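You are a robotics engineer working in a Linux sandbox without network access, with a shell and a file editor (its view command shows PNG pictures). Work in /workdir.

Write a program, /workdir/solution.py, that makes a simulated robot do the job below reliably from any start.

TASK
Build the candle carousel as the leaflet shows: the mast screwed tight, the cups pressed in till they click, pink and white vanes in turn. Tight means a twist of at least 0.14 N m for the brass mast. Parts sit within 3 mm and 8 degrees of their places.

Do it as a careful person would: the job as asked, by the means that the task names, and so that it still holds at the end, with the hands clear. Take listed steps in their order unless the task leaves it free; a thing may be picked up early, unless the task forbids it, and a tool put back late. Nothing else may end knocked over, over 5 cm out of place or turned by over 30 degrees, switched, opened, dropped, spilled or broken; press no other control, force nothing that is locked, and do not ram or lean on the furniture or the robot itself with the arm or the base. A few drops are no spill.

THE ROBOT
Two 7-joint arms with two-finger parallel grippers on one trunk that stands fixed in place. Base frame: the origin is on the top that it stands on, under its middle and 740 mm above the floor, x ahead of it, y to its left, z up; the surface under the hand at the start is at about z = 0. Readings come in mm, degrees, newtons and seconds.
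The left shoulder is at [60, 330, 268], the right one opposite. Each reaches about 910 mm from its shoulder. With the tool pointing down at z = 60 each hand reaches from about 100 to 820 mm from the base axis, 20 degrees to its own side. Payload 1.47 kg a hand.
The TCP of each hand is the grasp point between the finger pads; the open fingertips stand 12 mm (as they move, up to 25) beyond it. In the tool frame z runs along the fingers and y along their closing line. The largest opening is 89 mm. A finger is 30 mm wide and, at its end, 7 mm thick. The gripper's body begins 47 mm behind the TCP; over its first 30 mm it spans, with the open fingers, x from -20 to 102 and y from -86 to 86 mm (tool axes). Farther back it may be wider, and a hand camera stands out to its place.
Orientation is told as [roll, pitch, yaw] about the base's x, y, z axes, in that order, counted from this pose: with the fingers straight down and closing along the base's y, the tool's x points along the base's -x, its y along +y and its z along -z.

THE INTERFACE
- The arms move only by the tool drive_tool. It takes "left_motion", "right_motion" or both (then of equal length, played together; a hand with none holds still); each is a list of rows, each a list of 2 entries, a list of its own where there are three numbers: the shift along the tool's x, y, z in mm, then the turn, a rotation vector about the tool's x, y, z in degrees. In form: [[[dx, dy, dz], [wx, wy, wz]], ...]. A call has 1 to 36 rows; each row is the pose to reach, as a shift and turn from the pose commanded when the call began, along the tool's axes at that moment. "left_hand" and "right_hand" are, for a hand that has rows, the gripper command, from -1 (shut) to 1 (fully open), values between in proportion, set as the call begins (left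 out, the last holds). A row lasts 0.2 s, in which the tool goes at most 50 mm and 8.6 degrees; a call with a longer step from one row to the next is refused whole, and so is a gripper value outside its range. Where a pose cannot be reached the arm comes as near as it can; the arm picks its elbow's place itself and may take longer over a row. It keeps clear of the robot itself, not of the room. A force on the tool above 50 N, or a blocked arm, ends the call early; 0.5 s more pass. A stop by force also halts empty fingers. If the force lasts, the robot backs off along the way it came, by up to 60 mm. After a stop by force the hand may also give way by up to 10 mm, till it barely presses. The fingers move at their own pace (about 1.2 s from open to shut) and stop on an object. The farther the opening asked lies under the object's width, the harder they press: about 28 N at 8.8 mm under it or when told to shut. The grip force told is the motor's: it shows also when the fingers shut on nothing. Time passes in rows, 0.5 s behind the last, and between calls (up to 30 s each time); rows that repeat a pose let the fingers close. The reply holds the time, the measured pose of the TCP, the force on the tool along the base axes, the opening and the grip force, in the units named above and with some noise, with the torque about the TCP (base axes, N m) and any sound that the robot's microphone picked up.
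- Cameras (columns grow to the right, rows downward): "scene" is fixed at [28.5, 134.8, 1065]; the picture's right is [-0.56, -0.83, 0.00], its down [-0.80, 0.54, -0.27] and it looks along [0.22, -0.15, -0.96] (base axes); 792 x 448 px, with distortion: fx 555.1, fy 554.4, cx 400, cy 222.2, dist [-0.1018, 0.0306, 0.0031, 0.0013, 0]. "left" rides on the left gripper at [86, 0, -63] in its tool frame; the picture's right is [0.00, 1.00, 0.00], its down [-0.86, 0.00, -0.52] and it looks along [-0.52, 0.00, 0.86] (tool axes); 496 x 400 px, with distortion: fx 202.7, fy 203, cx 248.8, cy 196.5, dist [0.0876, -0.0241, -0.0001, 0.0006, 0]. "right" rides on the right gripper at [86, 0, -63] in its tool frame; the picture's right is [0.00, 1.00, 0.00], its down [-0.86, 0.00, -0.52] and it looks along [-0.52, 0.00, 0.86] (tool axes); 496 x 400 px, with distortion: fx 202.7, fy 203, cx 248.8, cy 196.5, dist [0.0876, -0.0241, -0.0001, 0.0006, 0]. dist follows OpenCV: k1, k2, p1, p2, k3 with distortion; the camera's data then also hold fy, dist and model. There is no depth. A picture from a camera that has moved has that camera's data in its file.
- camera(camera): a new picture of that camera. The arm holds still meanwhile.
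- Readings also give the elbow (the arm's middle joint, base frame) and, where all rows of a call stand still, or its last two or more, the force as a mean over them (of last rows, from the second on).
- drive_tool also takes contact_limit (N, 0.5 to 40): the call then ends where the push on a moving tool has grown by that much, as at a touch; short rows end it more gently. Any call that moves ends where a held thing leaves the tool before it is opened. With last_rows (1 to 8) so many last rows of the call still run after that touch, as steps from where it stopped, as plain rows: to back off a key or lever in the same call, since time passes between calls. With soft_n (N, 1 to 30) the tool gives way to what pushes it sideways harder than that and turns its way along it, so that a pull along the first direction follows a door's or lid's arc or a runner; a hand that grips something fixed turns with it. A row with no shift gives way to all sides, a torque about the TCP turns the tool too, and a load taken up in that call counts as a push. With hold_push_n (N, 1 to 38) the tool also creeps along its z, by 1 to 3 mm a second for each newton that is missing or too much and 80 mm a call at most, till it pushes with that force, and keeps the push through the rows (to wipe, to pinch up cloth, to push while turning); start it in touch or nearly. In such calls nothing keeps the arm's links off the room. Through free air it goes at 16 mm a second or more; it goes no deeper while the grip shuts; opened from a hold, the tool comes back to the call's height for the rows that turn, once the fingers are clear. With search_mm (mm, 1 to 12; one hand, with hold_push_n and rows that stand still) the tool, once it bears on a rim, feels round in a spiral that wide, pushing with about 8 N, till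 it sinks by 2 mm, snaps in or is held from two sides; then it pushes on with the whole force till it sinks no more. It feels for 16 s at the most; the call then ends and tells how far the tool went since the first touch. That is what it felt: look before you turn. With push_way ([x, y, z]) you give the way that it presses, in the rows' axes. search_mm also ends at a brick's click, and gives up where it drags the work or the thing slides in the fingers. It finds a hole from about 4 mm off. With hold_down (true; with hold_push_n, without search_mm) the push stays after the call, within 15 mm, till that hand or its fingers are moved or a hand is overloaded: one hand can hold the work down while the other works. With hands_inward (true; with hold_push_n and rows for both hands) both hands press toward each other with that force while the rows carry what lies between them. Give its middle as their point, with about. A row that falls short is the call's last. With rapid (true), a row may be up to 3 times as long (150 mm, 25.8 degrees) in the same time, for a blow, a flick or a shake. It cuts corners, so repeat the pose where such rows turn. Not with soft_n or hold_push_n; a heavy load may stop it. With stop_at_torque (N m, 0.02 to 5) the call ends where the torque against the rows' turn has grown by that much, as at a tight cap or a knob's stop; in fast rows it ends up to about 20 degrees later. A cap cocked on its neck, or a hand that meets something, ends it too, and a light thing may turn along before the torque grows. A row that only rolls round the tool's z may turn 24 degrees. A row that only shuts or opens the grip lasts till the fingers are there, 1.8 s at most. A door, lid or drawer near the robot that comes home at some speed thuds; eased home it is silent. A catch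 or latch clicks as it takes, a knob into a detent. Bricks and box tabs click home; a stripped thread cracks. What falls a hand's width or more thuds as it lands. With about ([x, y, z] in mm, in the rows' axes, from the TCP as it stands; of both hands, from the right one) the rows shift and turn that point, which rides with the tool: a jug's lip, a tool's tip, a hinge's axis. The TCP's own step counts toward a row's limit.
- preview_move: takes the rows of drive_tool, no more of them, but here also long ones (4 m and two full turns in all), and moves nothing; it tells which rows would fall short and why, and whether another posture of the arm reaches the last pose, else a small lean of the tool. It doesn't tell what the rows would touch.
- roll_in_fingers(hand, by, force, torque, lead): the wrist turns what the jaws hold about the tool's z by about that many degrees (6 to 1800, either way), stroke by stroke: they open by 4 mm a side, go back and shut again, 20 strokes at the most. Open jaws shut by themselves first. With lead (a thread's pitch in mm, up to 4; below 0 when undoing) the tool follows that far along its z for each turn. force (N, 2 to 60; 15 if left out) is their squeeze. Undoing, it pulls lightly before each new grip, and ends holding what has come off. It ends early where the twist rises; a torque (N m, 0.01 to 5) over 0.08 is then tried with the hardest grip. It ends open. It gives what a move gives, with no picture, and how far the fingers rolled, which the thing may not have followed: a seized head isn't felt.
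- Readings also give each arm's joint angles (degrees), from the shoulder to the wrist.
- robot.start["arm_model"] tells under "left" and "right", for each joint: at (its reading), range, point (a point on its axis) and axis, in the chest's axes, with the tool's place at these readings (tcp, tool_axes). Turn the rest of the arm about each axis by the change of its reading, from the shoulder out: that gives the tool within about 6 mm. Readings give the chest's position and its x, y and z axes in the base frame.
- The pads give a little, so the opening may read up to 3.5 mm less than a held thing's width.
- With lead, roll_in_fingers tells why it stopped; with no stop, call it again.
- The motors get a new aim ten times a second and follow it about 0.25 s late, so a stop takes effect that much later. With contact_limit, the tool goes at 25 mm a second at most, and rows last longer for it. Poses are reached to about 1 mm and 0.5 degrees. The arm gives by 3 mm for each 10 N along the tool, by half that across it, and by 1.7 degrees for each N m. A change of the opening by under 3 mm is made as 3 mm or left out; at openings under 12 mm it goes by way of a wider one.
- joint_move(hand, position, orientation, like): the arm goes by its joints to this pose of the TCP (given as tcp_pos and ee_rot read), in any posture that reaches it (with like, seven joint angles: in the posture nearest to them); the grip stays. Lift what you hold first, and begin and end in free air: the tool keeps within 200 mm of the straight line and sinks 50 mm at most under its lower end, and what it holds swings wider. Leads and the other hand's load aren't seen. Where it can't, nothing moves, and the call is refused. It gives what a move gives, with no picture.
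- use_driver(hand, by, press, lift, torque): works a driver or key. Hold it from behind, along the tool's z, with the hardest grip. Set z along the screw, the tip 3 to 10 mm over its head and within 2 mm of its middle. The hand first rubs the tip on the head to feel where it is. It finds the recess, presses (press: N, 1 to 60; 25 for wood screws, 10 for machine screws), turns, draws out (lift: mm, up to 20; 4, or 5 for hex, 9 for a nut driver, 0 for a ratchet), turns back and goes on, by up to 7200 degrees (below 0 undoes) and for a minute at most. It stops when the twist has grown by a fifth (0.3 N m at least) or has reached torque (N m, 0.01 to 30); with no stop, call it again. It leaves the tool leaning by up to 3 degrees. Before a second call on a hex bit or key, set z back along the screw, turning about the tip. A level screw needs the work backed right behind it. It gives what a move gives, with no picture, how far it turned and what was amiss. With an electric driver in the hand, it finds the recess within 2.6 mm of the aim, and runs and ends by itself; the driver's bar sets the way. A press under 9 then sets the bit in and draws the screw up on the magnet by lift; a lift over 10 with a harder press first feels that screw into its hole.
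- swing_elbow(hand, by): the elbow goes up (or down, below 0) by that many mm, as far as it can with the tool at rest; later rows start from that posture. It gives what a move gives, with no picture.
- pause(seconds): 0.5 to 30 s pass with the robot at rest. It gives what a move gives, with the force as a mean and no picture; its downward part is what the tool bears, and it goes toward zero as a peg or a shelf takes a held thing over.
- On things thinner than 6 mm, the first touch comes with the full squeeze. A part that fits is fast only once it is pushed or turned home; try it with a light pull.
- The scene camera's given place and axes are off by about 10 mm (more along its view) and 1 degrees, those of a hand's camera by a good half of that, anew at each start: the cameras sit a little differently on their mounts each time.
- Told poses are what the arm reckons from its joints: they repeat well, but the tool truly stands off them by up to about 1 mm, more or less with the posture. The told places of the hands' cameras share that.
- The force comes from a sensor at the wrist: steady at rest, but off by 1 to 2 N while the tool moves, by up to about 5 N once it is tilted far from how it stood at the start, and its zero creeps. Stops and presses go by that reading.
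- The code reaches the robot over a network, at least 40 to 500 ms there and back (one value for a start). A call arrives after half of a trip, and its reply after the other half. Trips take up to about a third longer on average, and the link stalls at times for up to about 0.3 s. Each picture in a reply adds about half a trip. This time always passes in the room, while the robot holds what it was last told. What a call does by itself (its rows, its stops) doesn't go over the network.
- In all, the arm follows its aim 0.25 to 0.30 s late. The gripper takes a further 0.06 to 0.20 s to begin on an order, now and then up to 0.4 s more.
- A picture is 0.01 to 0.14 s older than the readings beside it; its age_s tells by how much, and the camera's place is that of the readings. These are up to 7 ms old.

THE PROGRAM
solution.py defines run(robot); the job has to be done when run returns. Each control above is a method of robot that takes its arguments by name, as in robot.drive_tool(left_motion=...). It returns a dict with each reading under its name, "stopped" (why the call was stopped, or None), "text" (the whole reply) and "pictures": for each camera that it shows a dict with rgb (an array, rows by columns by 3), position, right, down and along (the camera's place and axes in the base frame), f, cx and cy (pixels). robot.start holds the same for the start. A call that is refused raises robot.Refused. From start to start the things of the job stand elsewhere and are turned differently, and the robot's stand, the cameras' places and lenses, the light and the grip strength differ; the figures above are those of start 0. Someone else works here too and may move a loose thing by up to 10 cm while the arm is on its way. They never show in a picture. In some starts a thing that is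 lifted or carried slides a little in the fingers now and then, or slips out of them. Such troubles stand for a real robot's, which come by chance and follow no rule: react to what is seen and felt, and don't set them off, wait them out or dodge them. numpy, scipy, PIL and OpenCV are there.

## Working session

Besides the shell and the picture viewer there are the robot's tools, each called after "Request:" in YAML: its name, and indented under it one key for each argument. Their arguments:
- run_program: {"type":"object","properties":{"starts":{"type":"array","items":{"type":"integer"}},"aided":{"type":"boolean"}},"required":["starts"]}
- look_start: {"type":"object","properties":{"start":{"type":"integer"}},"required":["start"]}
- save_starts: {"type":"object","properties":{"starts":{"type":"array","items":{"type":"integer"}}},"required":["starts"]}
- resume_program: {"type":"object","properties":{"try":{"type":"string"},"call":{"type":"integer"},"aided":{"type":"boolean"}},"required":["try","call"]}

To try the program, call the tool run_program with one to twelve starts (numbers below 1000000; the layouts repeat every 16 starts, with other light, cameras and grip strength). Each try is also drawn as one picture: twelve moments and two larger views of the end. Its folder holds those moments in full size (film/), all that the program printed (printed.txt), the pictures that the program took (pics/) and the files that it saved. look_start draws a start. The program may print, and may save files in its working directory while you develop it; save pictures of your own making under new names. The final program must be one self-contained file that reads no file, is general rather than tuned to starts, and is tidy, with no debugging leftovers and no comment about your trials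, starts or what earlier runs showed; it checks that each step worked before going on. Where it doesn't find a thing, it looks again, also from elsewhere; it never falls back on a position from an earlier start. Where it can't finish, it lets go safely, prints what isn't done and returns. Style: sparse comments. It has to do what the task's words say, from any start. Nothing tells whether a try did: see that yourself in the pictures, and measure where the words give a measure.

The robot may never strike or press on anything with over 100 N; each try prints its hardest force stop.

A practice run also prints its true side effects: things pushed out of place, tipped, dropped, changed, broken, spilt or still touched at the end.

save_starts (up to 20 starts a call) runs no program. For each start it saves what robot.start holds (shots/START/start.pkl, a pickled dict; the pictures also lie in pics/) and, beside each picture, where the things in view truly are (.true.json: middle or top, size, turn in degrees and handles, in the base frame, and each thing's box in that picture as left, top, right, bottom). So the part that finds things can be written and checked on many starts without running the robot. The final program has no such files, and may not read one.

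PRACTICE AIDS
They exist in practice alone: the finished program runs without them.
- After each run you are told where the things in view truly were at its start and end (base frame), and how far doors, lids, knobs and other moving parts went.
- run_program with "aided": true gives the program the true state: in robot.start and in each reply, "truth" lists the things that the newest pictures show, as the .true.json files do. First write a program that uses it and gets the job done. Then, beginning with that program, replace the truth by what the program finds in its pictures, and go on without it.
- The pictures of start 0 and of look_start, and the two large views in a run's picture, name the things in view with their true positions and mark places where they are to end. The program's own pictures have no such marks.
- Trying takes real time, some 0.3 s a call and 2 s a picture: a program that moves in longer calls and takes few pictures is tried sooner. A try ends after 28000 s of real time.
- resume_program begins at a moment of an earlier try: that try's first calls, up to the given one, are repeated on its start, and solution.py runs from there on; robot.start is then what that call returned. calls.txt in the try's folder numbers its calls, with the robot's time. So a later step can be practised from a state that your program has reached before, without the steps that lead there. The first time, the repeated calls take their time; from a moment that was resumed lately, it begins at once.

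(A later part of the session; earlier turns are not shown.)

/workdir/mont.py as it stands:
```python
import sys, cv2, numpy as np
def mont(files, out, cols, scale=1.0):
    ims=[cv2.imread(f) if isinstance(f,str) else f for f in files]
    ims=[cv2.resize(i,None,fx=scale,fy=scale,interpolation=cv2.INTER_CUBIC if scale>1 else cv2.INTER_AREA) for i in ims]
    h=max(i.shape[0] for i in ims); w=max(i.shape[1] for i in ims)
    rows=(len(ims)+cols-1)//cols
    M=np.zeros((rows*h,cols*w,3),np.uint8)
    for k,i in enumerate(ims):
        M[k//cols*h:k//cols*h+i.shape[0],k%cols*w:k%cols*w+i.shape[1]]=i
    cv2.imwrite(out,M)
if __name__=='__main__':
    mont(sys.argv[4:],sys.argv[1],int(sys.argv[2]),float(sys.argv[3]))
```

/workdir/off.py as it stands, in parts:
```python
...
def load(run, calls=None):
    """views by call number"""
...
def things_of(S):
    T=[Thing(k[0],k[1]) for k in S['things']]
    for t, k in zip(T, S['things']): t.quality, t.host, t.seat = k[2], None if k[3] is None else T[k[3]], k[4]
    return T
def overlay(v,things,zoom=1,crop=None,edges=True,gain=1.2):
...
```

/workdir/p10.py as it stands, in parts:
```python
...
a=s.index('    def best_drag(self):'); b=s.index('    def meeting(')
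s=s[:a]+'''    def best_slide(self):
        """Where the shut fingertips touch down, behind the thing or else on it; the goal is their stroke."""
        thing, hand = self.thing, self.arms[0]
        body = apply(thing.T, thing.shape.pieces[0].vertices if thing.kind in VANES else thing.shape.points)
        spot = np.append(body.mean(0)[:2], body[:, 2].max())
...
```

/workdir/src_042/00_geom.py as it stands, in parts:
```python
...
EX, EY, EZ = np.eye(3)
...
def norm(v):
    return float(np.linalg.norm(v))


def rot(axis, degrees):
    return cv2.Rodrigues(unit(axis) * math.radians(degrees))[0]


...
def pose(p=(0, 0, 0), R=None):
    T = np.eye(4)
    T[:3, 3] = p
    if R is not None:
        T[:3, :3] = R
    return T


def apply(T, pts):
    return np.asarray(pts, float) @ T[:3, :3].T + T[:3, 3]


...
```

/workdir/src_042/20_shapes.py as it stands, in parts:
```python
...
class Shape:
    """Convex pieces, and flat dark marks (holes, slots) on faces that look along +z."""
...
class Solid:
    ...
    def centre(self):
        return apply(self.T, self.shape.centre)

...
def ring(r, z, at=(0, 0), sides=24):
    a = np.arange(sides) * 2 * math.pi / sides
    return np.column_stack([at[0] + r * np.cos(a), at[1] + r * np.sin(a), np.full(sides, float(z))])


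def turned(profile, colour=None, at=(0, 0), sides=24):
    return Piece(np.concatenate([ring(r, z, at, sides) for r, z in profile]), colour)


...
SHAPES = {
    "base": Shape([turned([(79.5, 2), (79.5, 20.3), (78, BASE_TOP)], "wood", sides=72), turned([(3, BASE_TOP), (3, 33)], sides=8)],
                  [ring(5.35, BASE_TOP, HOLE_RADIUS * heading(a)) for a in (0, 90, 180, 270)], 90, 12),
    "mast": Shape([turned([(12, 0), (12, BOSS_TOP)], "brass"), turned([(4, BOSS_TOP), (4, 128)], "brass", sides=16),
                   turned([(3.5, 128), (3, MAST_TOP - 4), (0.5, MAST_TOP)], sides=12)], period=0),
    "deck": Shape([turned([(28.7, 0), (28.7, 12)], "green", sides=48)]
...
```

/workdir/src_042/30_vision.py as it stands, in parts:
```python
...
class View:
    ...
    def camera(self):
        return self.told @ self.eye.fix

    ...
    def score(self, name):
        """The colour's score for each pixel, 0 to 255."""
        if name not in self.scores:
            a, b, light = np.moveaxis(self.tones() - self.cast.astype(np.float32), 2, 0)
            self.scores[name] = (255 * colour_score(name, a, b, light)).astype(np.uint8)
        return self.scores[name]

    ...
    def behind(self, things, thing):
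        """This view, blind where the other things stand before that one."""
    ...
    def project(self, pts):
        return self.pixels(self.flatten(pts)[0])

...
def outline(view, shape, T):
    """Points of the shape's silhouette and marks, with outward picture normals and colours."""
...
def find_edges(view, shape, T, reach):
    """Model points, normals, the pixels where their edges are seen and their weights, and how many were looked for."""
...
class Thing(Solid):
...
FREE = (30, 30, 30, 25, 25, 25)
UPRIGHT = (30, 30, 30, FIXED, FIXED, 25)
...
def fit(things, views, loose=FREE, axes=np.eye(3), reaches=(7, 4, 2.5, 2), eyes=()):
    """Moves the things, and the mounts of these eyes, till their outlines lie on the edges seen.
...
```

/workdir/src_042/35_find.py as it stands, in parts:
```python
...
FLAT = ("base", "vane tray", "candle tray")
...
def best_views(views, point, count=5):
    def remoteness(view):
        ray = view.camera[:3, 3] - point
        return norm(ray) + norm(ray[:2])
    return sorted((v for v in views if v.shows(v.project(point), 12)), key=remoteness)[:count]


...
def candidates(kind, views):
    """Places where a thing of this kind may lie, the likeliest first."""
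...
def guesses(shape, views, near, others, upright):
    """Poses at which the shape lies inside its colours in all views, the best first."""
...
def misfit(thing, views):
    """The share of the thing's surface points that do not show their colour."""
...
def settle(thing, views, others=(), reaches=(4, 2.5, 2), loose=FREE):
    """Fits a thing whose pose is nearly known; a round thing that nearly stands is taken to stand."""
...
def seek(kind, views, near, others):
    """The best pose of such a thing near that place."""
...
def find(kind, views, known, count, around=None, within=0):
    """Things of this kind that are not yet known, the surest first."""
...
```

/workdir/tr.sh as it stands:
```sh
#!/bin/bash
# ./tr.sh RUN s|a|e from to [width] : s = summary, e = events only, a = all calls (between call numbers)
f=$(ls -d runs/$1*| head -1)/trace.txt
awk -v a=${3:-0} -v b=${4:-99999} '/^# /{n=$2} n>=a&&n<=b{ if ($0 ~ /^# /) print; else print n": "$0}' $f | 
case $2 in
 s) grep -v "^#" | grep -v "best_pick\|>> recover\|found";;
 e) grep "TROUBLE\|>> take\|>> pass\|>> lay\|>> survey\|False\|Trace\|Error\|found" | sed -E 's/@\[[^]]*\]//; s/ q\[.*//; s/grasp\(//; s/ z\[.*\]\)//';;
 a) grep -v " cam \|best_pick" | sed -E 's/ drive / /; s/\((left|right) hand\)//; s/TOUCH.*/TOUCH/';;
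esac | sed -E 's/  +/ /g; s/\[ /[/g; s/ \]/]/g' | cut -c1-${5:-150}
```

View /workdir/v/a.png

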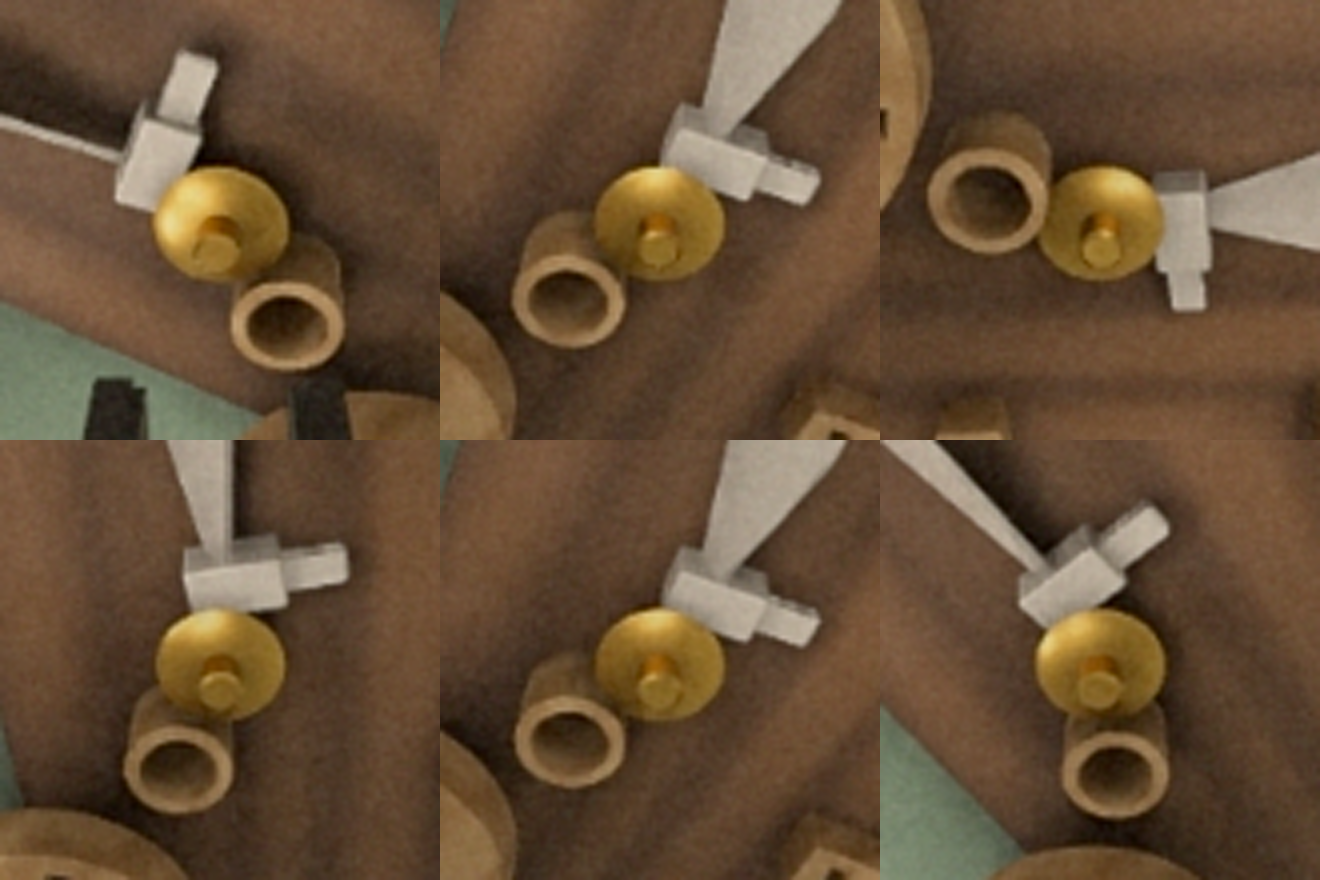

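```bash
cd /workdir && cat src/20_shapes.py | head -150; cat off.py mock.py
```

```text
# ---------------------------------------------------------------- shapes

class Piece:
    """A convex solid of one colour."""

    def __init__(self, vertices, colour=None):
        self.vertices, self.colour = np.asarray(vertices, float), colour
        self.hull = ConvexHull(self.vertices)
        self.planes = np.unique(self.hull.equations.round(4), axis=0)
        self.low, self.high = self.vertices.min(0), self.vertices.max(0)

    def distance(self, pts):
        return (pts @ self.planes[:, :3].T + self.planes[:, 3]).max(1)

    def surface(self, spacing):
        pts = []
        for a, b, c in self.vertices[self.hull.simplices]:
            n = int(max(norm(a - b), norm(b - c), norm(c - a)) / spacing * 1.5) + 1
            u, v = np.nonzero(np.add.outer(np.arange(n + 1), np.arange(n + 1)) <= n)
            pts.append(a + np.outer(u / n, b - a) + np.outer(v / n, c - a))
        pts = np.concatenate([self.vertices] + pts)
        return pts[np.unique(np.floor(pts / spacing), axis=0, return_index=True)[1]]


class Shape:
    """Convex pieces, and flat dark marks (holes, slots) on faces that look along +z."""

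    def __init__(self, pieces, marks=(), period=360, spacing=4.0):
        self.pieces, self.marks, self.period, self.spacing = pieces, marks, period, spacing
        corners = np.concatenate([p.vertices for p in pieces])
        self.low, self.high = corners.min(0), corners.max(0)
        self.centre = (self.low + self.high) / 2
        self.radius = np.linalg.norm(corners - self.centre, axis=1).max()
        self.flat = min(self.high[:2] - self.low[:2]) > 150
        self.colours = sorted({p.colour for p in pieces if p.colour})

    def points(self):
        return np.concatenate([p.surface(self.spacing) for p in self.pieces])

    def probes(self):
        """A few evenly spread points of each colour."""
        found = {}
        for colour in self.colours:
            pts = np.concatenate([p.surface(self.radius / 14) for p in self.pieces if p.colour == colour])
            picked, gaps = [], np.linalg.norm(pts - self.centre, axis=1)
            for _ in range(48 // len(self.colours)):
                picked.append(pts[gaps.argmax()])
                gaps = np.minimum(gaps, np.linalg.norm(pts - picked[-1], axis=1))
            found[colour] = np.array(picked)
        return found

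    def distance(self, pts, reach=20.0):
        out = np.full(len(pts), reach, float)
        for p in self.pieces:
            near = np.flatnonzero(((pts > p.low - reach) & (pts < p.high + reach)).all(1))
            out[near] = np.minimum(out[near], p.distance(pts[near]))
        return out


class Solid:
    """A shape at a pose."""

    def __init__(self, shape, T):
        self.shape, self.T = shape, T

    @property
    def centre(self):
        return apply(self.T, self.shape.centre)

    def distance(self, pts, reach=20.0):
        return self.shape.distance(apply(inv(self.T), pts), reach)


def box(x, y, z, colour=None):
    return Piece(list(itertools.product(x, y, z)), colour)


def ring(r, z, at=(0, 0), sides=24):
    a = np.arange(sides) * 2 * math.pi / sides
    return np.column_stack([at[0] + r * np.cos(a), at[1] + r * np.sin(a), np.full(sides, float(z))])


def turned(profile, colour=None, at=(0, 0), sides=24):
    return Piece(np.concatenate([ring(r, z, at, sides) for r, z in profile]), colour)


@functools.lru_cache(maxsize=None)
def ball(radius):
    return Shape([turned([(radius * math.cos(a), radius * math.sin(a)) for a in (-1.3, -0.65, 0, 0.65, 1.3)], sides=10)])


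def slab(length, width, height, corner, colour):
    outline = [(sx * (length / 2 - corner + corner * math.cos(a)), sy * (width / 2 - corner + corner * math.sin(a)))
               for sx in (-1, 1) for sy in (-1, 1) for a in (0, 0.52, 1.05, 1.57)]
    return Piece([(x, y, z) for x, y in outline for z in (0, height)], colour)


TRAY_TOP, RAIL_TOP, BASE_TOP, HOLE_RADIUS, BOSS_TOP, MAST_TOP = 12.0, 28.0, 22.0, 58.0, 30.0, 160.0
CUP_STEM, CUP_FLOOR, CUP_TOP = 9.0, 12.5, 26.0
HUB_BORE, HUB_FACE, SLOT_RADIUS, PEG_LENGTH = 24.0, 42.0, 30.0, 14.0
BLADE = pose([0, 0, 14.0], rot(EX, 30))
BLADE_EDGE = [(6, 3.8), (44, 16.0), (51, 15.9), (57, 15.2), (62, 12.4), (65.7, 6.0)]


def vane(colour):
    """Origin under the block, the peg toward -z and the blade toward +x."""
    blade = apply(BLADE, [(u, s * v, w) for u, v in BLADE_EDGE for s in (-1, 1) for w in (-1, 1)])
    block, peg = ([(s * x, t * y, z) for x, y, z in sections for s in (-1, 1) for t in (-1, 1)] for sections in (
        ((5, 5, 0), (6, 6, 1.1), (6, 6, 22)), ((3.2, 1.5, -PEG_LENGTH), (4, 1.95, 0.8 - PEG_LENGTH), (4, 1.95, 0))))
    return Shape([Piece(part, colour) for part in (block, peg, blade)], spacing=3)


def pads():
    """The fully open fingers as the hand's own camera sees them."""
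    faces = [(14.1, 44.4, 10.2), (15, 47.8, 12.3), (15, 52.3, 12.3)]
    corners = [(s * u, y, z) for x, y, tip in faces for u, z in ((x, -40), (x, tip - 2), (x - 2, tip)) for s in (-1, 1)]
    return Shape([Piece(np.array(corners) * [1, s, 1], "black") for s in (-1, 1)])


SLOT = np.array([(SLOT_RADIUS + x, y, HUB_FACE) for x, y in ((-4.8, -2.8), (4.8, -2.8), (4.8, 2.8), (-4.8, 2.8))])
SHAPES = {
    "base": Shape([turned([(79.5, 2), (79.5, 20.3), (78, BASE_TOP)], "wood", sides=72), turned([(3, BASE_TOP), (3, 33)], sides=8)],
                  [ring(5.35, BASE_TOP, HOLE_RADIUS * heading(a)) for a in (0, 90, 180, 270)], 90, 12),
    "mast": Shape([turned([(12, 0), (12, BOSS_TOP)], "brass"), turned([(4, BOSS_TOP), (4, 128)], "brass", sides=16),
                   turned([(3.5, 128), (3, MAST_TOP - 4), (0.5, MAST_TOP)], sides=12)], period=0),
    "deck": Shape([turned([(28.7, 0), (28.7, 12)], "green", sides=48)]
                  + [turned([(7.2, 25), (6.1, 29), (3.2, 32.3)], "red", 19.1 * heading(a), 16) for a in (0, 120, 240)],
                  [ring(4.35, 12)], 120),
    "cup": Shape([turned([(4.7, 0), (4.7, 10.5)], "brass", sides=16),
                  turned([(8, 10.5), (14.6, 11.5), (14.6, 12.5)], "brass", sides=32),
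                  turned([(9.7, 12.5), (9.7, CUP_TOP)], "gilt")], [ring(7.95, CUP_TOP)], 0, 3),
    "candle": Shape([turned([(6.5, 0), (6.5, 65), (2, 73)], "red"), turned([(1, 73), (1, 81)], sides=4)], period=0),
    "hub": Shape([turned([(39.8, 25.5), (39.8, HUB_FACE)], "wood", sides=60), turned([(8, 0), (8, 25.5)]),
                  turned([(8, HUB_FACE), (8, 61), (6.5, 65), (3, 67.5)], "wood")],
                 [SLOT @ rot(EZ, a).T for a in range(0, 360, 60)], 60, 5),
    "pink vane": vane("pink"),
    "white vane": vane("white"),
    "held white vane": vane("pale"),
    "candle tray": Shape([slab(255.4, 183, TRAY_TOP, 8, "walnut")], period=180, spacing=20),
    "vane tray": Shape([slab(271.3, 211.4, TRAY_TOP, 8, "walnut"), turned([(14, 12), (14, 30)], "wood", (-85.5, -3.3), 12)]
                       + [box((-13.7, 122), (y - 8.5, y + 8.5), (TRAY_TOP, RAIL_TOP), "wood") for y in (90.3, -16.4)], spacing=20),
    "pads": pads(),
}


def finger_swing(gap):
import glob as _g
for _f in sorted(_g.glob('/workdir/src/*.py')): exec(compile(open(_f).read(),_f,'exec'))
import pickle,time,glob,sys,json
from mont import mont
np.set_printoptions(suppress=True,precision=2,linewidth=170)
def load(run, calls=None):
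    """views by call number"""
    run=glob.glob('/workdir/runs/'+run+'*')[0]
    L=pickle.load(open(run+'/log.pkl','rb')); SS=pickle.load(open(run+'/states.pkl','rb')); now=L['start']; out={}
    eyes={h:Eye() for h in HANDS}
    for h,k in zip(HANDS,SS['end']['arms']): eyes[h].fix,eyes[h].cast=k[:2]
    files=iter([x for x in sorted(glob.glob(run+'/pics/*.png'),key=lambda x:int(x.split('/')[-1].split('_')[0])) if 'scene' not in x and '/000_' not in x])
    first=L.get('first',0)
    for k,(n,kw,r) in enumerate(L['log'],first+1):
        if 'left_tcp_pos' in r: now=r
        if n=='camera':
            h=kw['camera']; f=next(files)
            if calls is None or k in calls:
                v=View({**r['pictures'][h],'rgb':cv2.imread(f)[...,::-1]},eyes[h],tcp_of(now,h),now[h+'_finger_gap']); v.hand=h; v.now=now; v.call=k; v.truth=r.get('truth'); out[k]=v
    return SS,out
def things_of(S):
    T=[Thing(k[0],k[1]) for k in S['things']]
    for t, k in zip(T, S['things']): t.quality, t.host, t.seat = k[2], None if k[3] is None else T[k[3]], k[4]
    return T
def overlay(v,things,zoom=1,crop=None,edges=True,gain=1.2):
    im=(255*(v.rgb[...,::-1]/255.)**(1/gain)).astype(np.uint8)
    o=np.zeros(2)
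    if crop is not None:
        c=v.project(crop[0]); r=crop[1]; o=np.clip(np.round(c-r),0,v.size-2*r).astype(int); im=im[o[1]:o[1]+2*r,o[0]:o[0]+2*r]
    im=cv2.resize(im,None,fx=zoom,fy=zoom,interpolation=cv2.INTER_CUBIC)
    for t in things:
        p,n,c=outline(v,t.shape,t.T)
        if len(p)==0: continue
        for u in v.project(apply(t.T,p)):
            u=(u-o+.5)*zoom-.5
            if abs(u).max()<5000: cv2.circle(im,(int(round(u[0])),int(round(u[1]))),0 if zoom<3 else 1,(255,0,0),-1)
    return im
def wire(v,pieces,T,im,col=(0,0,255)):
    for p in pieces:
        c,_=cv2.findContours(v.draw([p],T),cv2.RETR_LIST,cv2.CHAIN_APPROX_NONE); cv2.drawContours(im,c,-1,col,1)
    return im
PAL=dict(mat=(0,90,0),white=(255,255,255),pink=(255,100,255),red=(0,0,255),brass=(0,220,255),wood=(90,160,220),walnut=(30,50,110),green=(0,255,0))
def classes(v):
    im=np.zeros(v.rgb.shape,np.uint8)+60
    for k,c in PAL.items(): im[v.score(k)>127]=c
    im[v.blind>0]=(120,0,0); return im
exec(open('off.py').read())
CFG={}
exec(open('devrun.py').read())
class Fake:
    def behind(self,*a): return self
class Mock:
    class Refused(Exception): pass
    def __init__(s,start,now):
        s.start=start; s.now={**start,**now}; s.ch={h:Chain(start,h) for h in HANDS}; s.width=24; s.t=0; s.swings=0
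    def put(s,h,T,q):
        n=dict(s.now); n[h+'_tcp_pos']=T[:3,3].tolist(); n[h+'_ee_rot']=Rotation.from_matrix(T[:3,:3]@DOWN).as_euler('xyz',degrees=True).tolist(); n[h+'_joint angles']=list(q); n['stopped']=None; n['text']='snap stopped'; s.now=n
    def drive_tool(s,**k):
        h='left' if 'left_motion' in k else 'right'; A=tcp_of(s.now,h); q=np.array(s.now[h+'_joint angles'])
        rows=k[h+'_motion']; assert len(rows)<=36
        if 'stop_at_torque' in k: s.put(h,A,q); s.now['stopped']='torque grew'; return s.now
        if 'contact_limit' in k and k['contact_limit']==3 and rows[-1][0][2]>0 and 0: pass
        P=[A@nudge(np.concatenate(r)) for r in rows]
        for a,b in zip([A]+P,P): d,w=apart(a,b); assert d<=50 and w<=8.6,(d,w)
        Q=s.ch[h].follow(q,[T for a,b in zip([A]+P,P) for T in line(a,b,14,5)])
        if Q is None: print('MOCK cannot follow',h,q.round(),P[-1][:3,3]); s.put(h,A,q); return s.now
        s.put(h,P[-1],Q[-1]); s.t+=len(rows)*.2+1
        if h+'_hand' in k: s.now[h+'_finger_gap']=s.width if k[h+'_hand']==-1 else (k[h+'_hand']+1)*44.4
        return s.now
    def joint_move(s,hand,position,orientation,like):
        s.swings+=1; s.put(hand,pose(position,Rotation.from_euler('xyz',orientation,degrees=True).as_matrix()@DOWN),like); return s.now
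    def roll_in_fingers(s,**k): return {**s.now,'fingers rolled':1400,'stopped':'rose'}
    def swing_elbow(s,**k): print('MOCK elbow'); return s.now
def mocked(run,key='end'):
    L=pickle.load(open(run+'/log.pkl','rb')); SS=pickle.load(open(run+'/states.pkl','rb'))
    if key=='first': key=min(k for k in SS if k!='end' and SS[k]['things'])
    S=SS[key]; m=Mock(L['start'],S['now']); b=Builder(m); b.link.now=m.now; restore(b,S)
    for a in b.arms: a.aim=a.tool
    return m,b
exec(open('why.py').read())
if __name__=='__main__' and len(sys.argv)>1:
    runs=[glob.glob('runs/'+r+'*')[0] for r in sys.argv[1].split(',')]
    MB=[mocked(r,'first') for r in runs]
    Arm.look=lambda s:Fake(); Builder.track=lambda *a:True; Builder.study_grip=lambda *a:None; Builder.follow=lambda *a:None; Builder.sighting=lambda *a:1; Builder.refit=lambda s,t,v:t
    misfit=lambda *a:0; fit=lambda *a,**k:None
    oc=Builder.close
    def close(s,arm,thing,g): s.link.robot.width=g.width; oc(s,arm,thing,g); s.link.robot.width=24
    Builder.close=close
    out=[]
    ot=Builder.take
    def take(s,t,p,v): out.append('%s:%s%g/t%.0f/c%.0f'%(t.kind[:3],p.arm.hand[0].upper(),p.grasp.width,angle_between(p.tool[:3,2],-EZ),p.cost)); ot(s,t,p,v)
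    Builder.take=take
    op=Builder.pass_over
    def po(s,g,p,sec): out[-1]+='>%g'%sec.width; return op(s,g,p,sec)
    Builder.pass_over=po
    opu=Builder.put
    def pu(s,a,c):
        if a.held.kind in VANES: out[-1]+='(%s)'%('hub' if a.grip[0,0]<0 else 'out')
        opu(s,a,c)
    Builder.put=pu
    for r,(m,b) in zip(runs,MB):
        out.clear(); t0=time.time()
        try:
            while b.steps_left(): b.steps_left()[0][1]()
        except Trouble as e:
            out.append('TROUBLE %s [%s]'%(e,'>'.join(f.name for f in traceback.extract_tb(e.__traceback__)[1:])))
        print(r[5:],'%.0fs sw%d'%(time.time()-t0,m.swings),' '.join(out),flush=True)
```

```bash
cd /workdir && ./tr.sh 049_start45 s 344 745 400 | grep "found" | sed 's/.*whit/whit/' ; cat > t71.py <<'EOF'
exec(open('off.py').read())
SS,V=load('049_start45',range(380,570)); T=things_of(SS['end']); tray=[t for t in T if t.kind=='vane tray'][0]
c=apply(tray.T,np.array([-85.5,-3.3,30])); vs=best_views(list(V.values()),c,6); ims=[]
for v in vs:
    im=overlay(v,[],6,(c,35)); o=np.clip(np.round(v.project(c)-35),0,v.size-70).astype(int)
    for z,col in ((12,(255,0,0)),(30,(0,255,0)),(36,(0,0,255))):
        for u in v.project(apply(tray.T,ring(12,z,(-85.5,-3.3),60))):
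            u=(u-o+.5)*6-.5; cv2.circle(im,(int(u[0]),int(u[1])),1,col,-1)
    ims.append(im)
cv2.imwrite('v/a.png',np.vstack([np.hstack(ims[i:i+3]) for i in range(0,len(ims),3)]))
EOF
python t71.py
```

```text
(no output)
```

View /workdir/v/a.png

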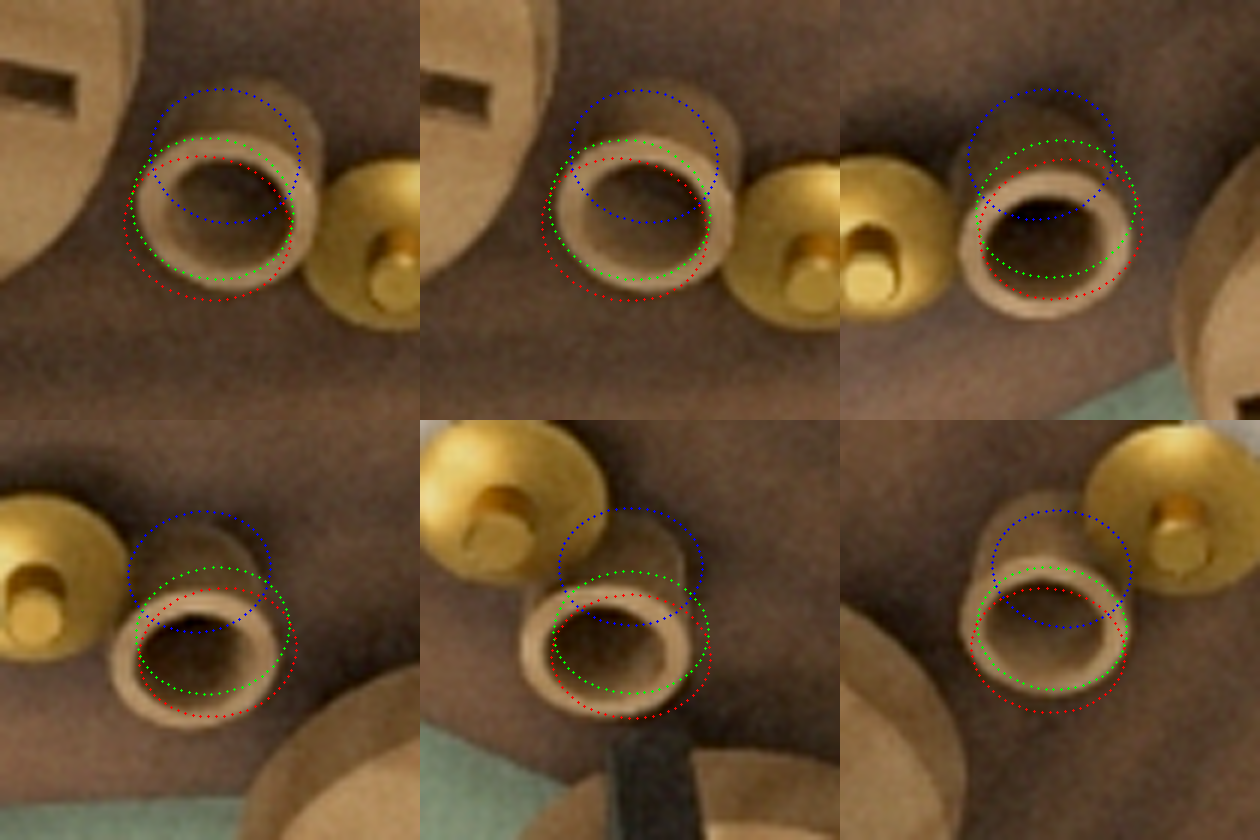

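```bash
cd /workdir && cat > t72.py <<'EOF'
exec(open('off.py').read())
for run in sys.argv[1:]:
    SS,V=load(run); T=things_of(SS['end']); tray=[t for t in T if t.kind=='vane tray'][0]
    c=apply(tray.T,np.array([-85.5,-3.3,30])); ks=sorted(V); vs=best_views([V[k] for k in ks if k>ks[-1]*0.55 and V[k].gap>60],c,8)
    res=[]
    for r in (11.5,12,12.5,13):
        SHAPES['sock']=Shape([turned([(r,-0.5),(r,0)],'wood',sides=32)],[ring(8.6,0)],0)
        t=Thing('sock',tray.T@pose([-85.5,-3.3,36])); fit([t],vs,UPRIGHT,reaches=(4,3,2,2))
        res.append((round(t.quality,2),r,apply(inv(tray.T),t.T[:3,3]).round(1)))
    print(run,max(res,key=lambda x:x[0]),[round(norm(v.camera[:3,3]-c)) for v in vs])
EOF
python t72.py 049_start45 049_start16 049_start28 049_start17 045_start14 045_start15 042_start8 042_start9 042_start10 042_start11; grep -a "found" runs/049_start45/trace.txt | sed 's/.*whit//' 
```

```text
049_start45 (np.float64(0.76), 13, array([-87.4,   0.1,  34.9])) [182, 184, 186, 188, 189, 194, 195, 197]
049_start16 (np.float64(0.73), 13, array([-87.2,  -0.4,  34.4])) [177, 176, 212, 219, 237, 246, 245, 264]
049_start28 (np.float64(0.75), 13, array([-86.9,  -0.6,  35.1])) [201, 203, 224, 235, 337, 250, 250, 356]
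049_start17 (np.float64(0.93), 13, array([-88. ,  -0.5,  34. ])) [337, 337, 337, 337, 338, 338, 345, 346]
045_start14 (np.float64(0.59), 12.5, array([-88.6,   0.2,  34.2])) [115, 193, 221, 217, 256, 280, 282, 344]
045_start15 (np.float64(0.64), 13, array([-87.7,  -0.2,  34.3])) [177, 208, 216, 339, 240, 340, 253, 353]
042_start8 (np.float64(0.65), 13, array([-87.9,   0.2,  34.6])) [167, 158, 175, 183, 192, 201, 201, 232]
042_start9 (np.float64(0.83), 13, array([-87.1,   1. ,  34.4])) [162, 189, 225, 268, 280, 408]
042_start10 (np.float64(0.62), 13, array([-87.3,  -1. ,  34.2])) [168, 196, 189, 230, 231, 278, 325, 356]
042_start11 (np.float64(0.86), 13, array([-87.4,  -0.1,  33.7])) [194, 331, 335, 335, 342, 354, 365, 365]
:0.79
:0.74
!! TROUBLE in step no cup is found where it can be taken
:0.78
!! TROUBLE in step no cup is found where it can be taken
:0.76
!! TROUBLE in step no cup is found where it can be taken
:0.75 cup:0.57
:0.78
!! TROUBLE in step no cup is found where it can be taken
:0.73
!! TROUBLE in step no cup is found where it can be taken
:0.76
!! TROUBLE in step no cup is found where it can be taken
```

```bash
cd /workdir && ./tr.sh 049_start45 a 392 444 120 | grep -v "joint\|^#" ; grep -a " cam " runs/049_start45/trace.txt | awk '$2>392 && $2<445 {printf "%s ", $2}'; cat > t73.py <<'EOF'
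exec(open('off.py').read())
run,lo,hi,kind=sys.argv[1],int(sys.argv[2]),int(sys.argv[3]),sys.argv[4]
SS,V=load(run,range(lo,hi)); T=things_of(SS['end']); vs=list(V.values())
print([(v.call,v.camera[:3,3].round().tolist()) for v in vs])
known=[t for t in T if t.host or t.kind in FLAT+('hub','mast','deck')]
far=[v for v in vs if v.camera[2,3]>300]
print(np.array(candidates(kind,far)[:10]))
for t in find(kind,far,known,1): print(t.centre,t.T[:3,2],t.quality,misfit(t,best_views(far,t.centre)))
EOF
python t73.py 049_start45 392 445 cup;  python t73.py 049_start45 445 501 cup
```

```text
392: ==== step at call 392 mount a cup cpu 110
392: >> survey
434: track base@[274.4 117.7 17.5] t0 y31 q0.88 True TRUE [0.6 0.3 -0.5] t0 y76
434: in_place candle [-0. -0. 0.] [-0. 0. -0.] True
434: in_place candle [-0. -0. 0.] [-0. 0. -0.] True
434: in_place candle [-0. 0. 0.] [-0. -0. -0.] True
434: in_place candle [-0. 0. 0.] [-0. -0. -0.] True
434: in_place candle [0. 0. 0.] [0. 0. -0.] True
434: in_place candle [0. 0. 0.] [0. 0. -0.] True
434: in_place hub [2.2 0.4 -4.2] [0. 0. 0.6] False
434: in_place hub [-2.6 -1. 0.3] [0. 0. -4.8] True
434: in_place hub [-2.6 -1. 0.3] [0. 0. -4.8] True
444: found base:0.88 mast:0.77 deck:0.64 cup:0.81 cup:0.74 cup:0.82 vane:0.69 cand:0.83 hub:0.90 cand:0.72 cand:0.71 can
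444: !! TROUBLE in step no cup is found where it can be taken
444: >> recover
444: ==== step at call 444 mount a cup cpu 126
444: >> survey
398 400 402 409 413 415 420 422 424 427 429 434 440 442 444 [(398, [480.0, 700.0, 359.0]), (400, [478.0, 489.0, 360.0]), (402, [478.0, 279.0, 360.0]), (409, [250.0, 280.0, 360.0]), (413, [250.0, 490.0, 359.0]), (415, [249.0, 700.0, 360.0]), (420, [481.0, -349.0, 360.0]), (422, [480.0, -139.0, 360.0]), (424, [479.0, 70.0, 361.0]), (427, [250.0, 69.0, 360.0]), (429, [249.0, -140.0, 360.0]), (434, [249.0, -349.0, 359.0]), (440, [240.0, 16.0, 191.0]), (442, [326.0, -31.0, 192.0]), (444, [328.0, -129.0, 191.0])]
[[ 304.   68.   18.]
 [ 324.  148.   30.]
 [ 240.  -88.   18.]
 [ 228.   84.   30.]
 [ 308. -400.    8.]
 [ 392. -308.    8.]]
[241.53 -82.15  28.46] [ 0.21 -0.2   0.96] 0.3865914965143872 0.016597510373443983
[(450, [479.0, 629.0, 359.0]), (452, [479.0, 419.0, 359.0]), (457, [479.0, 209.0, 360.0]), (463, [250.0, 210.0, 359.0]), (465, [250.0, 420.0, 359.0]), (470, [250.0, 630.0, 360.0]), (474, [480.0, -420.0, 359.0]), (478, [480.0, -209.0, 360.0]), (480, [479.0, 1.0, 360.0]), (483, [250.0, -0.0, 360.0]), (485, [249.0, -211.0, 360.0]), (490, [249.0, -419.0, 360.0]), (496, [191.0, 3.0, 191.0]), (498, [288.0, 6.0, 190.0]), (500, [340.0, -79.0, 190.0])]
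[[ 324.  148.   18.]
 [ 308.   68.   30.]
 [ 224.   88.   18.]
 [ 244.  -84.   18.]
 [ 312. -400.    8.]]
[241.3  -80.53  27.8 ] [ 0. -0.  1.] 0.44351822190565793 0.025
```

```bash
cd /workdir && cat > t74.py <<'EOF'
exec(open('off.py').read())
run='049_start45'
SS,V=load(run,range(392,745)); T=things_of(SS['end'])
known=[t for t in T if t.kind!='cup' or t.host]
c=np.array([241,-80,25.])
true=pose(c,rot(EX,180))@pose(-SHAPES['cup'].centre)
for ks in ((440,442,444),(496,498,500),(558,560,562)):
    vs=[V[k] for k in ks]
    t=Thing('cup',true); settle(t,vs,known); print('from truth',t.centre,t.T[:3,2],round(t.quality,2))
    t=seek('cup',vs,c+[0,-2,3],known); print('seek',t.centre,t.T[:3,2],round(t.quality,2))
    for G in guesses(SHAPES['cup'],vs,c+[0,-2,3],[k for k in known if norm(k.centre-c)<170 and not k.shape.flat],False):
        t=Thing('cup',G); a=t.T[:3,2].copy(); fit([t],vs,FREE,reaches=(6,3)); print('    ',a,t.centre,t.T[:3,2],round(t.quality,2))
t=Thing('cup',true); settle(t,vs,known)
ims=[overlay(v,[t],7,(c,30)) for v in vs]
for v in vs:
    o=np.clip(np.round(v.project(c)-30),0,v.size-60).astype(int); s=v.score('brass')[o[1]:o[1]+60,o[0]:o[0]+60]; g=v.score('gilt')[o[1]:o[1]+60,o[0]:o[0]+60]
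    ims.append(cv2.resize(np.dstack([g,s,s]),None,fx=7,fy=7,interpolation=cv2.INTER_NEAREST))
cv2.imwrite('v/a.png',np.vstack([np.hstack(ims[i:i+3]) for i in range(0,len(ims),3)]))
EOF
python t74.py
```

```text
from truth [240.87 -80.1   25.7 ] [-0.   -0.08 -1.  ] 0.6
seek [241.29 -80.34  28.68] [ 0.14 -0.05  0.99] 0.4
     [-0.48 -0.84 -0.26] [239.76 -83.06  23.51] [-0.38 -0.89 -0.26] 0.26
     [-0.14 -0.96  0.26] [240.58 -82.85  24.67] [-0.24 -0.97 -0.07] 0.2
     [-0.96  0.21 -0.2 ] [243.07 -80.51  27.6 ] [-0.88  0.14 -0.45] 0.44
     [ 0.9   0.38 -0.21] [241.12 -82.87  22.18] [ 0.94  0.26 -0.22] 0.19
from truth [240.89 -80.12  26.22] [-0.01 -0.06 -1.  ] 0.62
seek [241.03 -81.37  27.9 ] [ 0.12 -0.08  0.99] 0.34
     [ 0.9  -0.29  0.33] [243.24 -83.25  22.97] [ 0.94 -0.35  0.04] 0.25
     [ 0.84 -0.53 -0.13] [243.73 -83.51  21.99] [ 0.8  -0.5  -0.33] 0.23
     [-0.93  0.22 -0.29] [241.39 -81.    25.55] [-0.88  0.24 -0.42] 0.41
     [-0.87  0.41  0.27] [241.65 -80.36  27.15] [-0.67  0.56  0.49] 0.33
from truth [240.72 -79.88  26.72] [ 0.02 -0.08 -1.  ] 0.65
seek [239.89 -80.37  29.89] [-0.13 -0.09  0.99] 0.35
     [-0.32 -0.93  0.16] [239.86 -82.8   24.61] [-0.17 -0.98 -0.12] 0.2
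     [ 0.18 -0.13  0.97] [241.69 -82.8   26.76] [ 0.12 -0.49  0.86] 0.25
     [ 0.31 -0.87 -0.37] [241.08 -80.83  27.09] [ 0.43 -0.8  -0.43] 0.31
     [-0.29 -0.67  0.68] [240.18 -81.02  27.78] [-0.24 -0.49  0.84] 0.33
```

View /workdir/v/a.png

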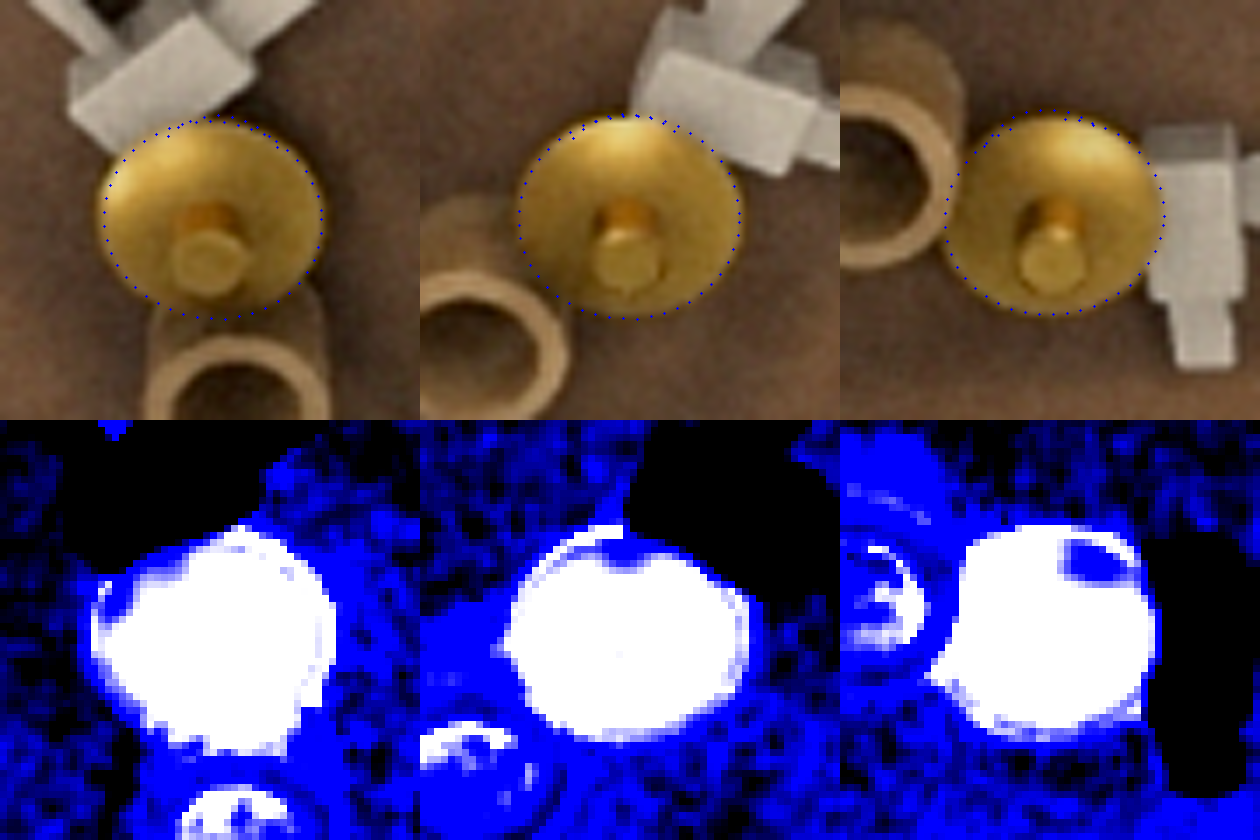

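```bash
cd /workdir && cat > t75.py <<'EOF'
exec(open('off.py').read())
def markshare(t,vs):
    h=n=0
    for v in vs:
        p,nn,c=outline(v,t.shape,t.T); n+=(c=='mark').sum()
        pts,normals,hit,w,_=find_edges(v,t.shape,t.T,2.5); miss=((v.project(apply(t.T,pts))-hit)*normals).sum(1)
        h+=np.exp(-.5*miss[w>1]**2).sum()
    return h/(n+1)
def both(c,vs,known):
    out=[]
    for f in (0,180):
        t=Thing('cup',pose(c,rot(EX,f))@pose(-SHAPES['cup'].centre)); w=[v.behind(known,t) for v in vs]; fit([t],w,UPRIGHT,reaches=(6,3,2,2)); out+=[t.quality,t.centre[2]]+[markshare(t,w)]*(f==0)
    return np.round(out,2)
for run in sys.argv[1:]:
    SS,V=load(run,range(0,260)); k0=min(k for k in SS if k!='end' and SS[k]['things']); T=things_of(SS[k0])
    far=[v for v in V.values() if v.call<k0 and v.camera[2,3]>300]
    for t in T:
        if t.kind=='cup' and t.T[2,2]>.97:
            print(run,t.centre.round(),both(t.centre,best_views(far,t.centre),[u for u in T if u is not t]))
SS,V=load('049_start45',range(392,745)); T=things_of(SS['end']); known=[t for t in T if t.kind!='cup' or t.host]; c=np.array([241,-80,25.])
for lo,hi in((392,435),(445,491),(435,445),(491,501)): print('inv',both(c,best_views([v for v in V.values() if lo<v.call<hi],c),known))
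EOF
python t75.py 049_start45 049_start16 049_start28 049_start17 045_start14 045_start15 042_start8 042_start9 042_start10 042_start11
```

```text
049_start45 [101. 131.  14.] [ 0.65 13.5   0.85  0.5  19.61]
049_start45 [228. 533.  12.] [ 0.64 12.45  0.68  0.56 10.59]
049_start45 [113. 191.  14.] [ 0.64 13.84  0.62  0.49 17.97]
049_start45 [ 45. 405.  12.] [ 0.57 12.28  0.64  0.43  9.23]
049_start16 [142.  92.  13.] [ 0.7  13.37  0.71  0.51 12.7 ]
049_start16 [142. 436.  13.] [ 0.69 13.3   0.75  0.55 15.03]
049_start16 [100. 199.  13.] [ 0.67 13.36  0.83  0.47 17.62]
049_start16 [152. 154.  13.] [ 0.63 13.28  0.68  0.51 18.35]
049_start28 [216. -51.  13.] [ 0.62 12.74  0.59  0.57 14.83]
049_start28 [181. 130.  13.] [ 0.62 12.53  0.5   0.48 10.52]
049_start28 [ 87. 191.  14.] [ 0.62 14.46  0.75  0.47 19.13]
049_start28 [176.  11.  13.] [ 0.6  13.5   0.61  0.46 16.89]
049_start17 [454.  77.  13.] [ 0.72 13.13  0.75  0.64 10.94]
049_start17 [159. 124.  14.] [ 0.67 13.7   0.71  0.5  11.57]
049_start17 [220. 326.  17.] [ 0.66 16.82  0.59  0.66 17.29]
049_start17 [136. 270.  13.] [ 0.59 14.22  0.56  0.59 15.76]
045_start14 [308.  74.  13.] [ 0.76 12.97  0.88  0.64 10.89]
045_start14 [145. 236.  14.] [ 0.69 13.66  0.83  0.46 18.69]
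045_start14 [175.   7.  13.] [ 0.69 13.29  0.79  0.45 17.82]
045_start14 [137. 143.  14.] [ 0.69 13.39  0.78  0.5  18.58]
045_start15 [190. 242.  14.] [ 0.64 13.66  0.63  0.52 15.5 ]
045_start15 [189. 353.  12.] [ 0.63 12.49  0.63  0.57 14.24]
045_start15 [223. 116.  12.] [ 0.62 12.31  0.52  0.53 12.82]
045_start15 [187.  22.  13.] [ 0.6  13.03  0.55  0.47 17.32]
042_start8 [192. 279.  14.] [ 0.76 13.76  0.81  0.58 13.03]
042_start8 [176. 461.  14.] [ 0.71 13.57  0.82  0.59 13.56]
042_start8 [238. 220.  13.] [ 0.7  12.91  0.75  0.58 13.61]
042_start8 [171. 518.  14.] [ 0.69 13.63  0.79  0.54 14.31]
042_start9 [501. 198.  13.] [ 0.78 12.68  0.82  0.71 12.14]
042_start9 [203. 367.  13.] [ 0.65 13.21  0.66  0.56 13.76]
042_start9 [174. 618.  14.] [ 0.62 13.59  0.51  0.54 13.81]
042_start9 [202. 568.  12.] [ 0.6  12.17  0.56  0.56 13.07]
042_start10 [345. 522.  12.] [ 0.72 12.3   0.77  0.7  10.63]
042_start10 [146. 469.  13.] [ 0.66 12.57  0.77  0.54 13.52]
042_start10 [218. 192.  13.] [ 0.61 13.48  0.67  0.55 14.47]
042_start10 [209. 353.  13.] [ 0.62 13.    0.53  0.56 13.5 ]
042_start11 [499. -58.  14.] [ 0.75 13.63  0.8   0.65 12.26]
042_start11 [225. 291.  14.] [ 0.68 13.66  0.73  0.54 12.87]
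042_start11 [204. 167.  13.] [ 0.68 12.97  0.75  0.56 12.42]
042_start11 [205.  73.  13.] [ 0.62 12.79  0.7   0.52 13.6 ]
inv [ 0.39 23.1   0.22  0.55 25.82]
inv [ 0.47 27.73  0.22  0.62 26.29]
inv [ 0.34 24.11  0.19  0.62 26.27]
inv [ 0.25 28.11  0.16  0.61 26.44]
```

```bash
cd /workdir && ./tr.sh 049_start17 e | cut -c1-130 | awk 'NR>3' | head -60
```

```text
149: >> take deck t0 y30 q0.61 choice(4.0 left w57.4 tilt41
197: >> take cup t0 y-10 q0.85 choice(3.3 right w19.4 tilt0
202: !! TROUBLE in take the cup has been moved
203: >> survey
252: found base:0.85 mast:0.84 deck:0.56 vane:0.81 cand:0.81 hub:0.90 cup:0.68 cup:0.68 cup:0.65 cup:0.61 cand:0.69 cand:0.68 cand
261: >> take cup t46 y-135 q0.73 choice(17.7 left w19.4 tilt35
306: >> take cup t0 y1 q0.77 choice(5.3 left w19.4 tilt0
349: >> take cup t0 y9 q0.67 choice(16.5 left w19.4 tilt48
362: !! TROUBLE in take the left arm fell short
383: >> survey
428: found base:0.85 mast:0.84 deck:0.56 cup:0.69 cup:0.72 cup:0.76 vane:0.81 cand:0.82 hub:0.90 cup:0.70 cand:0.71 cand:0.68 cand
435: >> take cup t0 y-4 q0.65 choice(11.7 left w19.4 tilt48
447: !! TROUBLE in put the cup left the fingers
447: >> survey
485: found base:0.86 mast:0.84 deck:0.56 cup:0.69 cup:0.72 cup:0.76 vane:0.76 cand:0.86 hub:0.89 cup:0.65 cand:0.69 cand:0.67 cand
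494: >> take cup t0 y-12 q0.64 choice(13.9 left w19.4 tilt0
512: !! TROUBLE in take the cup left the fingers
512: >> survey
562: found base:0.83 mast:0.84 deck:0.56 cup:0.69 cup:0.72 cup:0.76 vane:0.80 cand:0.82 hub:0.89 cup:0.64 cand:0.70 cand:0.68 cand
567: >> take cup t0 y-14 q0.77 choice(12.4 right w19.4 tilt25
624: >> take candle t0 y-3 q0.59 choice(1.0 left w13 tilt0
660: >> take candle t0 y-1 q0.60 choice(1.3 left w13 tilt0
700: >> take candle t0 y-2 q0.63 choice(2.4 left w13 tilt0
756: >> take candle t0 y-52 q0.65 choice(2.8 right w13 tilt0
798: >> take hub t0 y39 q0.86 choice(6.9 right w16 tilt25
844: >> take pink vane t33 y87 q0.85 choice(7.4 left w12 tilt27
888: >> take white vane t73 y11 q0.86 choice(13.5 right w12 tilt2
905: >> pass_over right w12
962: >> take pink vane t90 y60 q0.86 choice(12.4 right w2 tilt31
973: >> pass_over right w12
1025: >> take white vane t77 y-74 q0.88 choice(15.4 right w12 tilt19
1036: >> pass_over right w12
1096: >> take pink vane t73 y-130 q0.85 choice(16.1 right w2 tilt47
1108: !! TROUBLE in take the pink vane left the fingers
1108: >> survey
1154: found base:0.84 mast:0.84 deck:0.56 cup:0.76 cup:0.71 cup:0.73 hub:0.95 cup:0.69 cand:0.64 cand:0.62 cand:0.61 cand:0.60 pin
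1162: >> take pink vane t90 y-135 q0.75 choice(13.2 left w2 tilt30
1173: >> pass_over left w12
1210: track hub t2 y12 q0.44 False TRUE [-2.3 -0.6 0.3] t2 y69
1210: !! TROUBLE in put the carousel is not where it was
1224: track hub t2 y16 q0.41 False TRUE [-1.5 -0.2 0.3] t2 y70
1235: track hub t2 y16 q0.41 False TRUE [-1.9 -0.4 0.3] t2 y70
1235: !! TROUBLE in put the carousel is not where it was
1236: >> lay_down right
1245: >> survey
1294: in_place white vane [1.9 -5.3 -0.1] [-3.7 -1.9 3.3] False
1294: in_place white vane [1.9 -5.3 -0.1] [-3.7 -1.9 3.3] False
1294: found base:0.79 mast:0.84 deck:0.56 cup:0.76 cup:0.71 cup:0.73 hub:0.97 cup:0.69 cand:0.64 cand:0.62 cand:0.61 cand:0.60 pin
1303: >> take pink vane t90 y126 q0.82 choice(14.0 left w12 tilt8
1314: >> pass_over left w12
1385: >> take white vane t87 y-45 q0.80 choice(14.9 left w12 tilt8
1396: >> pass_over left w12
1450: in_place candle [5.6 0.8 1.1] [0. -0. 0.1] False
1455: track hub t3 y10 q0.66 False TRUE [0.1 0. 0.3] t2 y71
1475: in_place pink vane [2.1 -2.5 1.8] [6.5 -8.3 8.9] False
1475: in_place white vane [2.5 -3.5 -2.9] [-2.3 -18.2 23.2] False
1479: track hub t3 y12 q0.51 False TRUE [-9.7 -18.2 0.3] t2 y71
1487: track hub t3 y12 q0.51 False TRUE [-9.7 -17.8 0.3] t2 y71
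1487: !! TROUBLE in review the pink vane is not seen in its place
1487: >> survey
```

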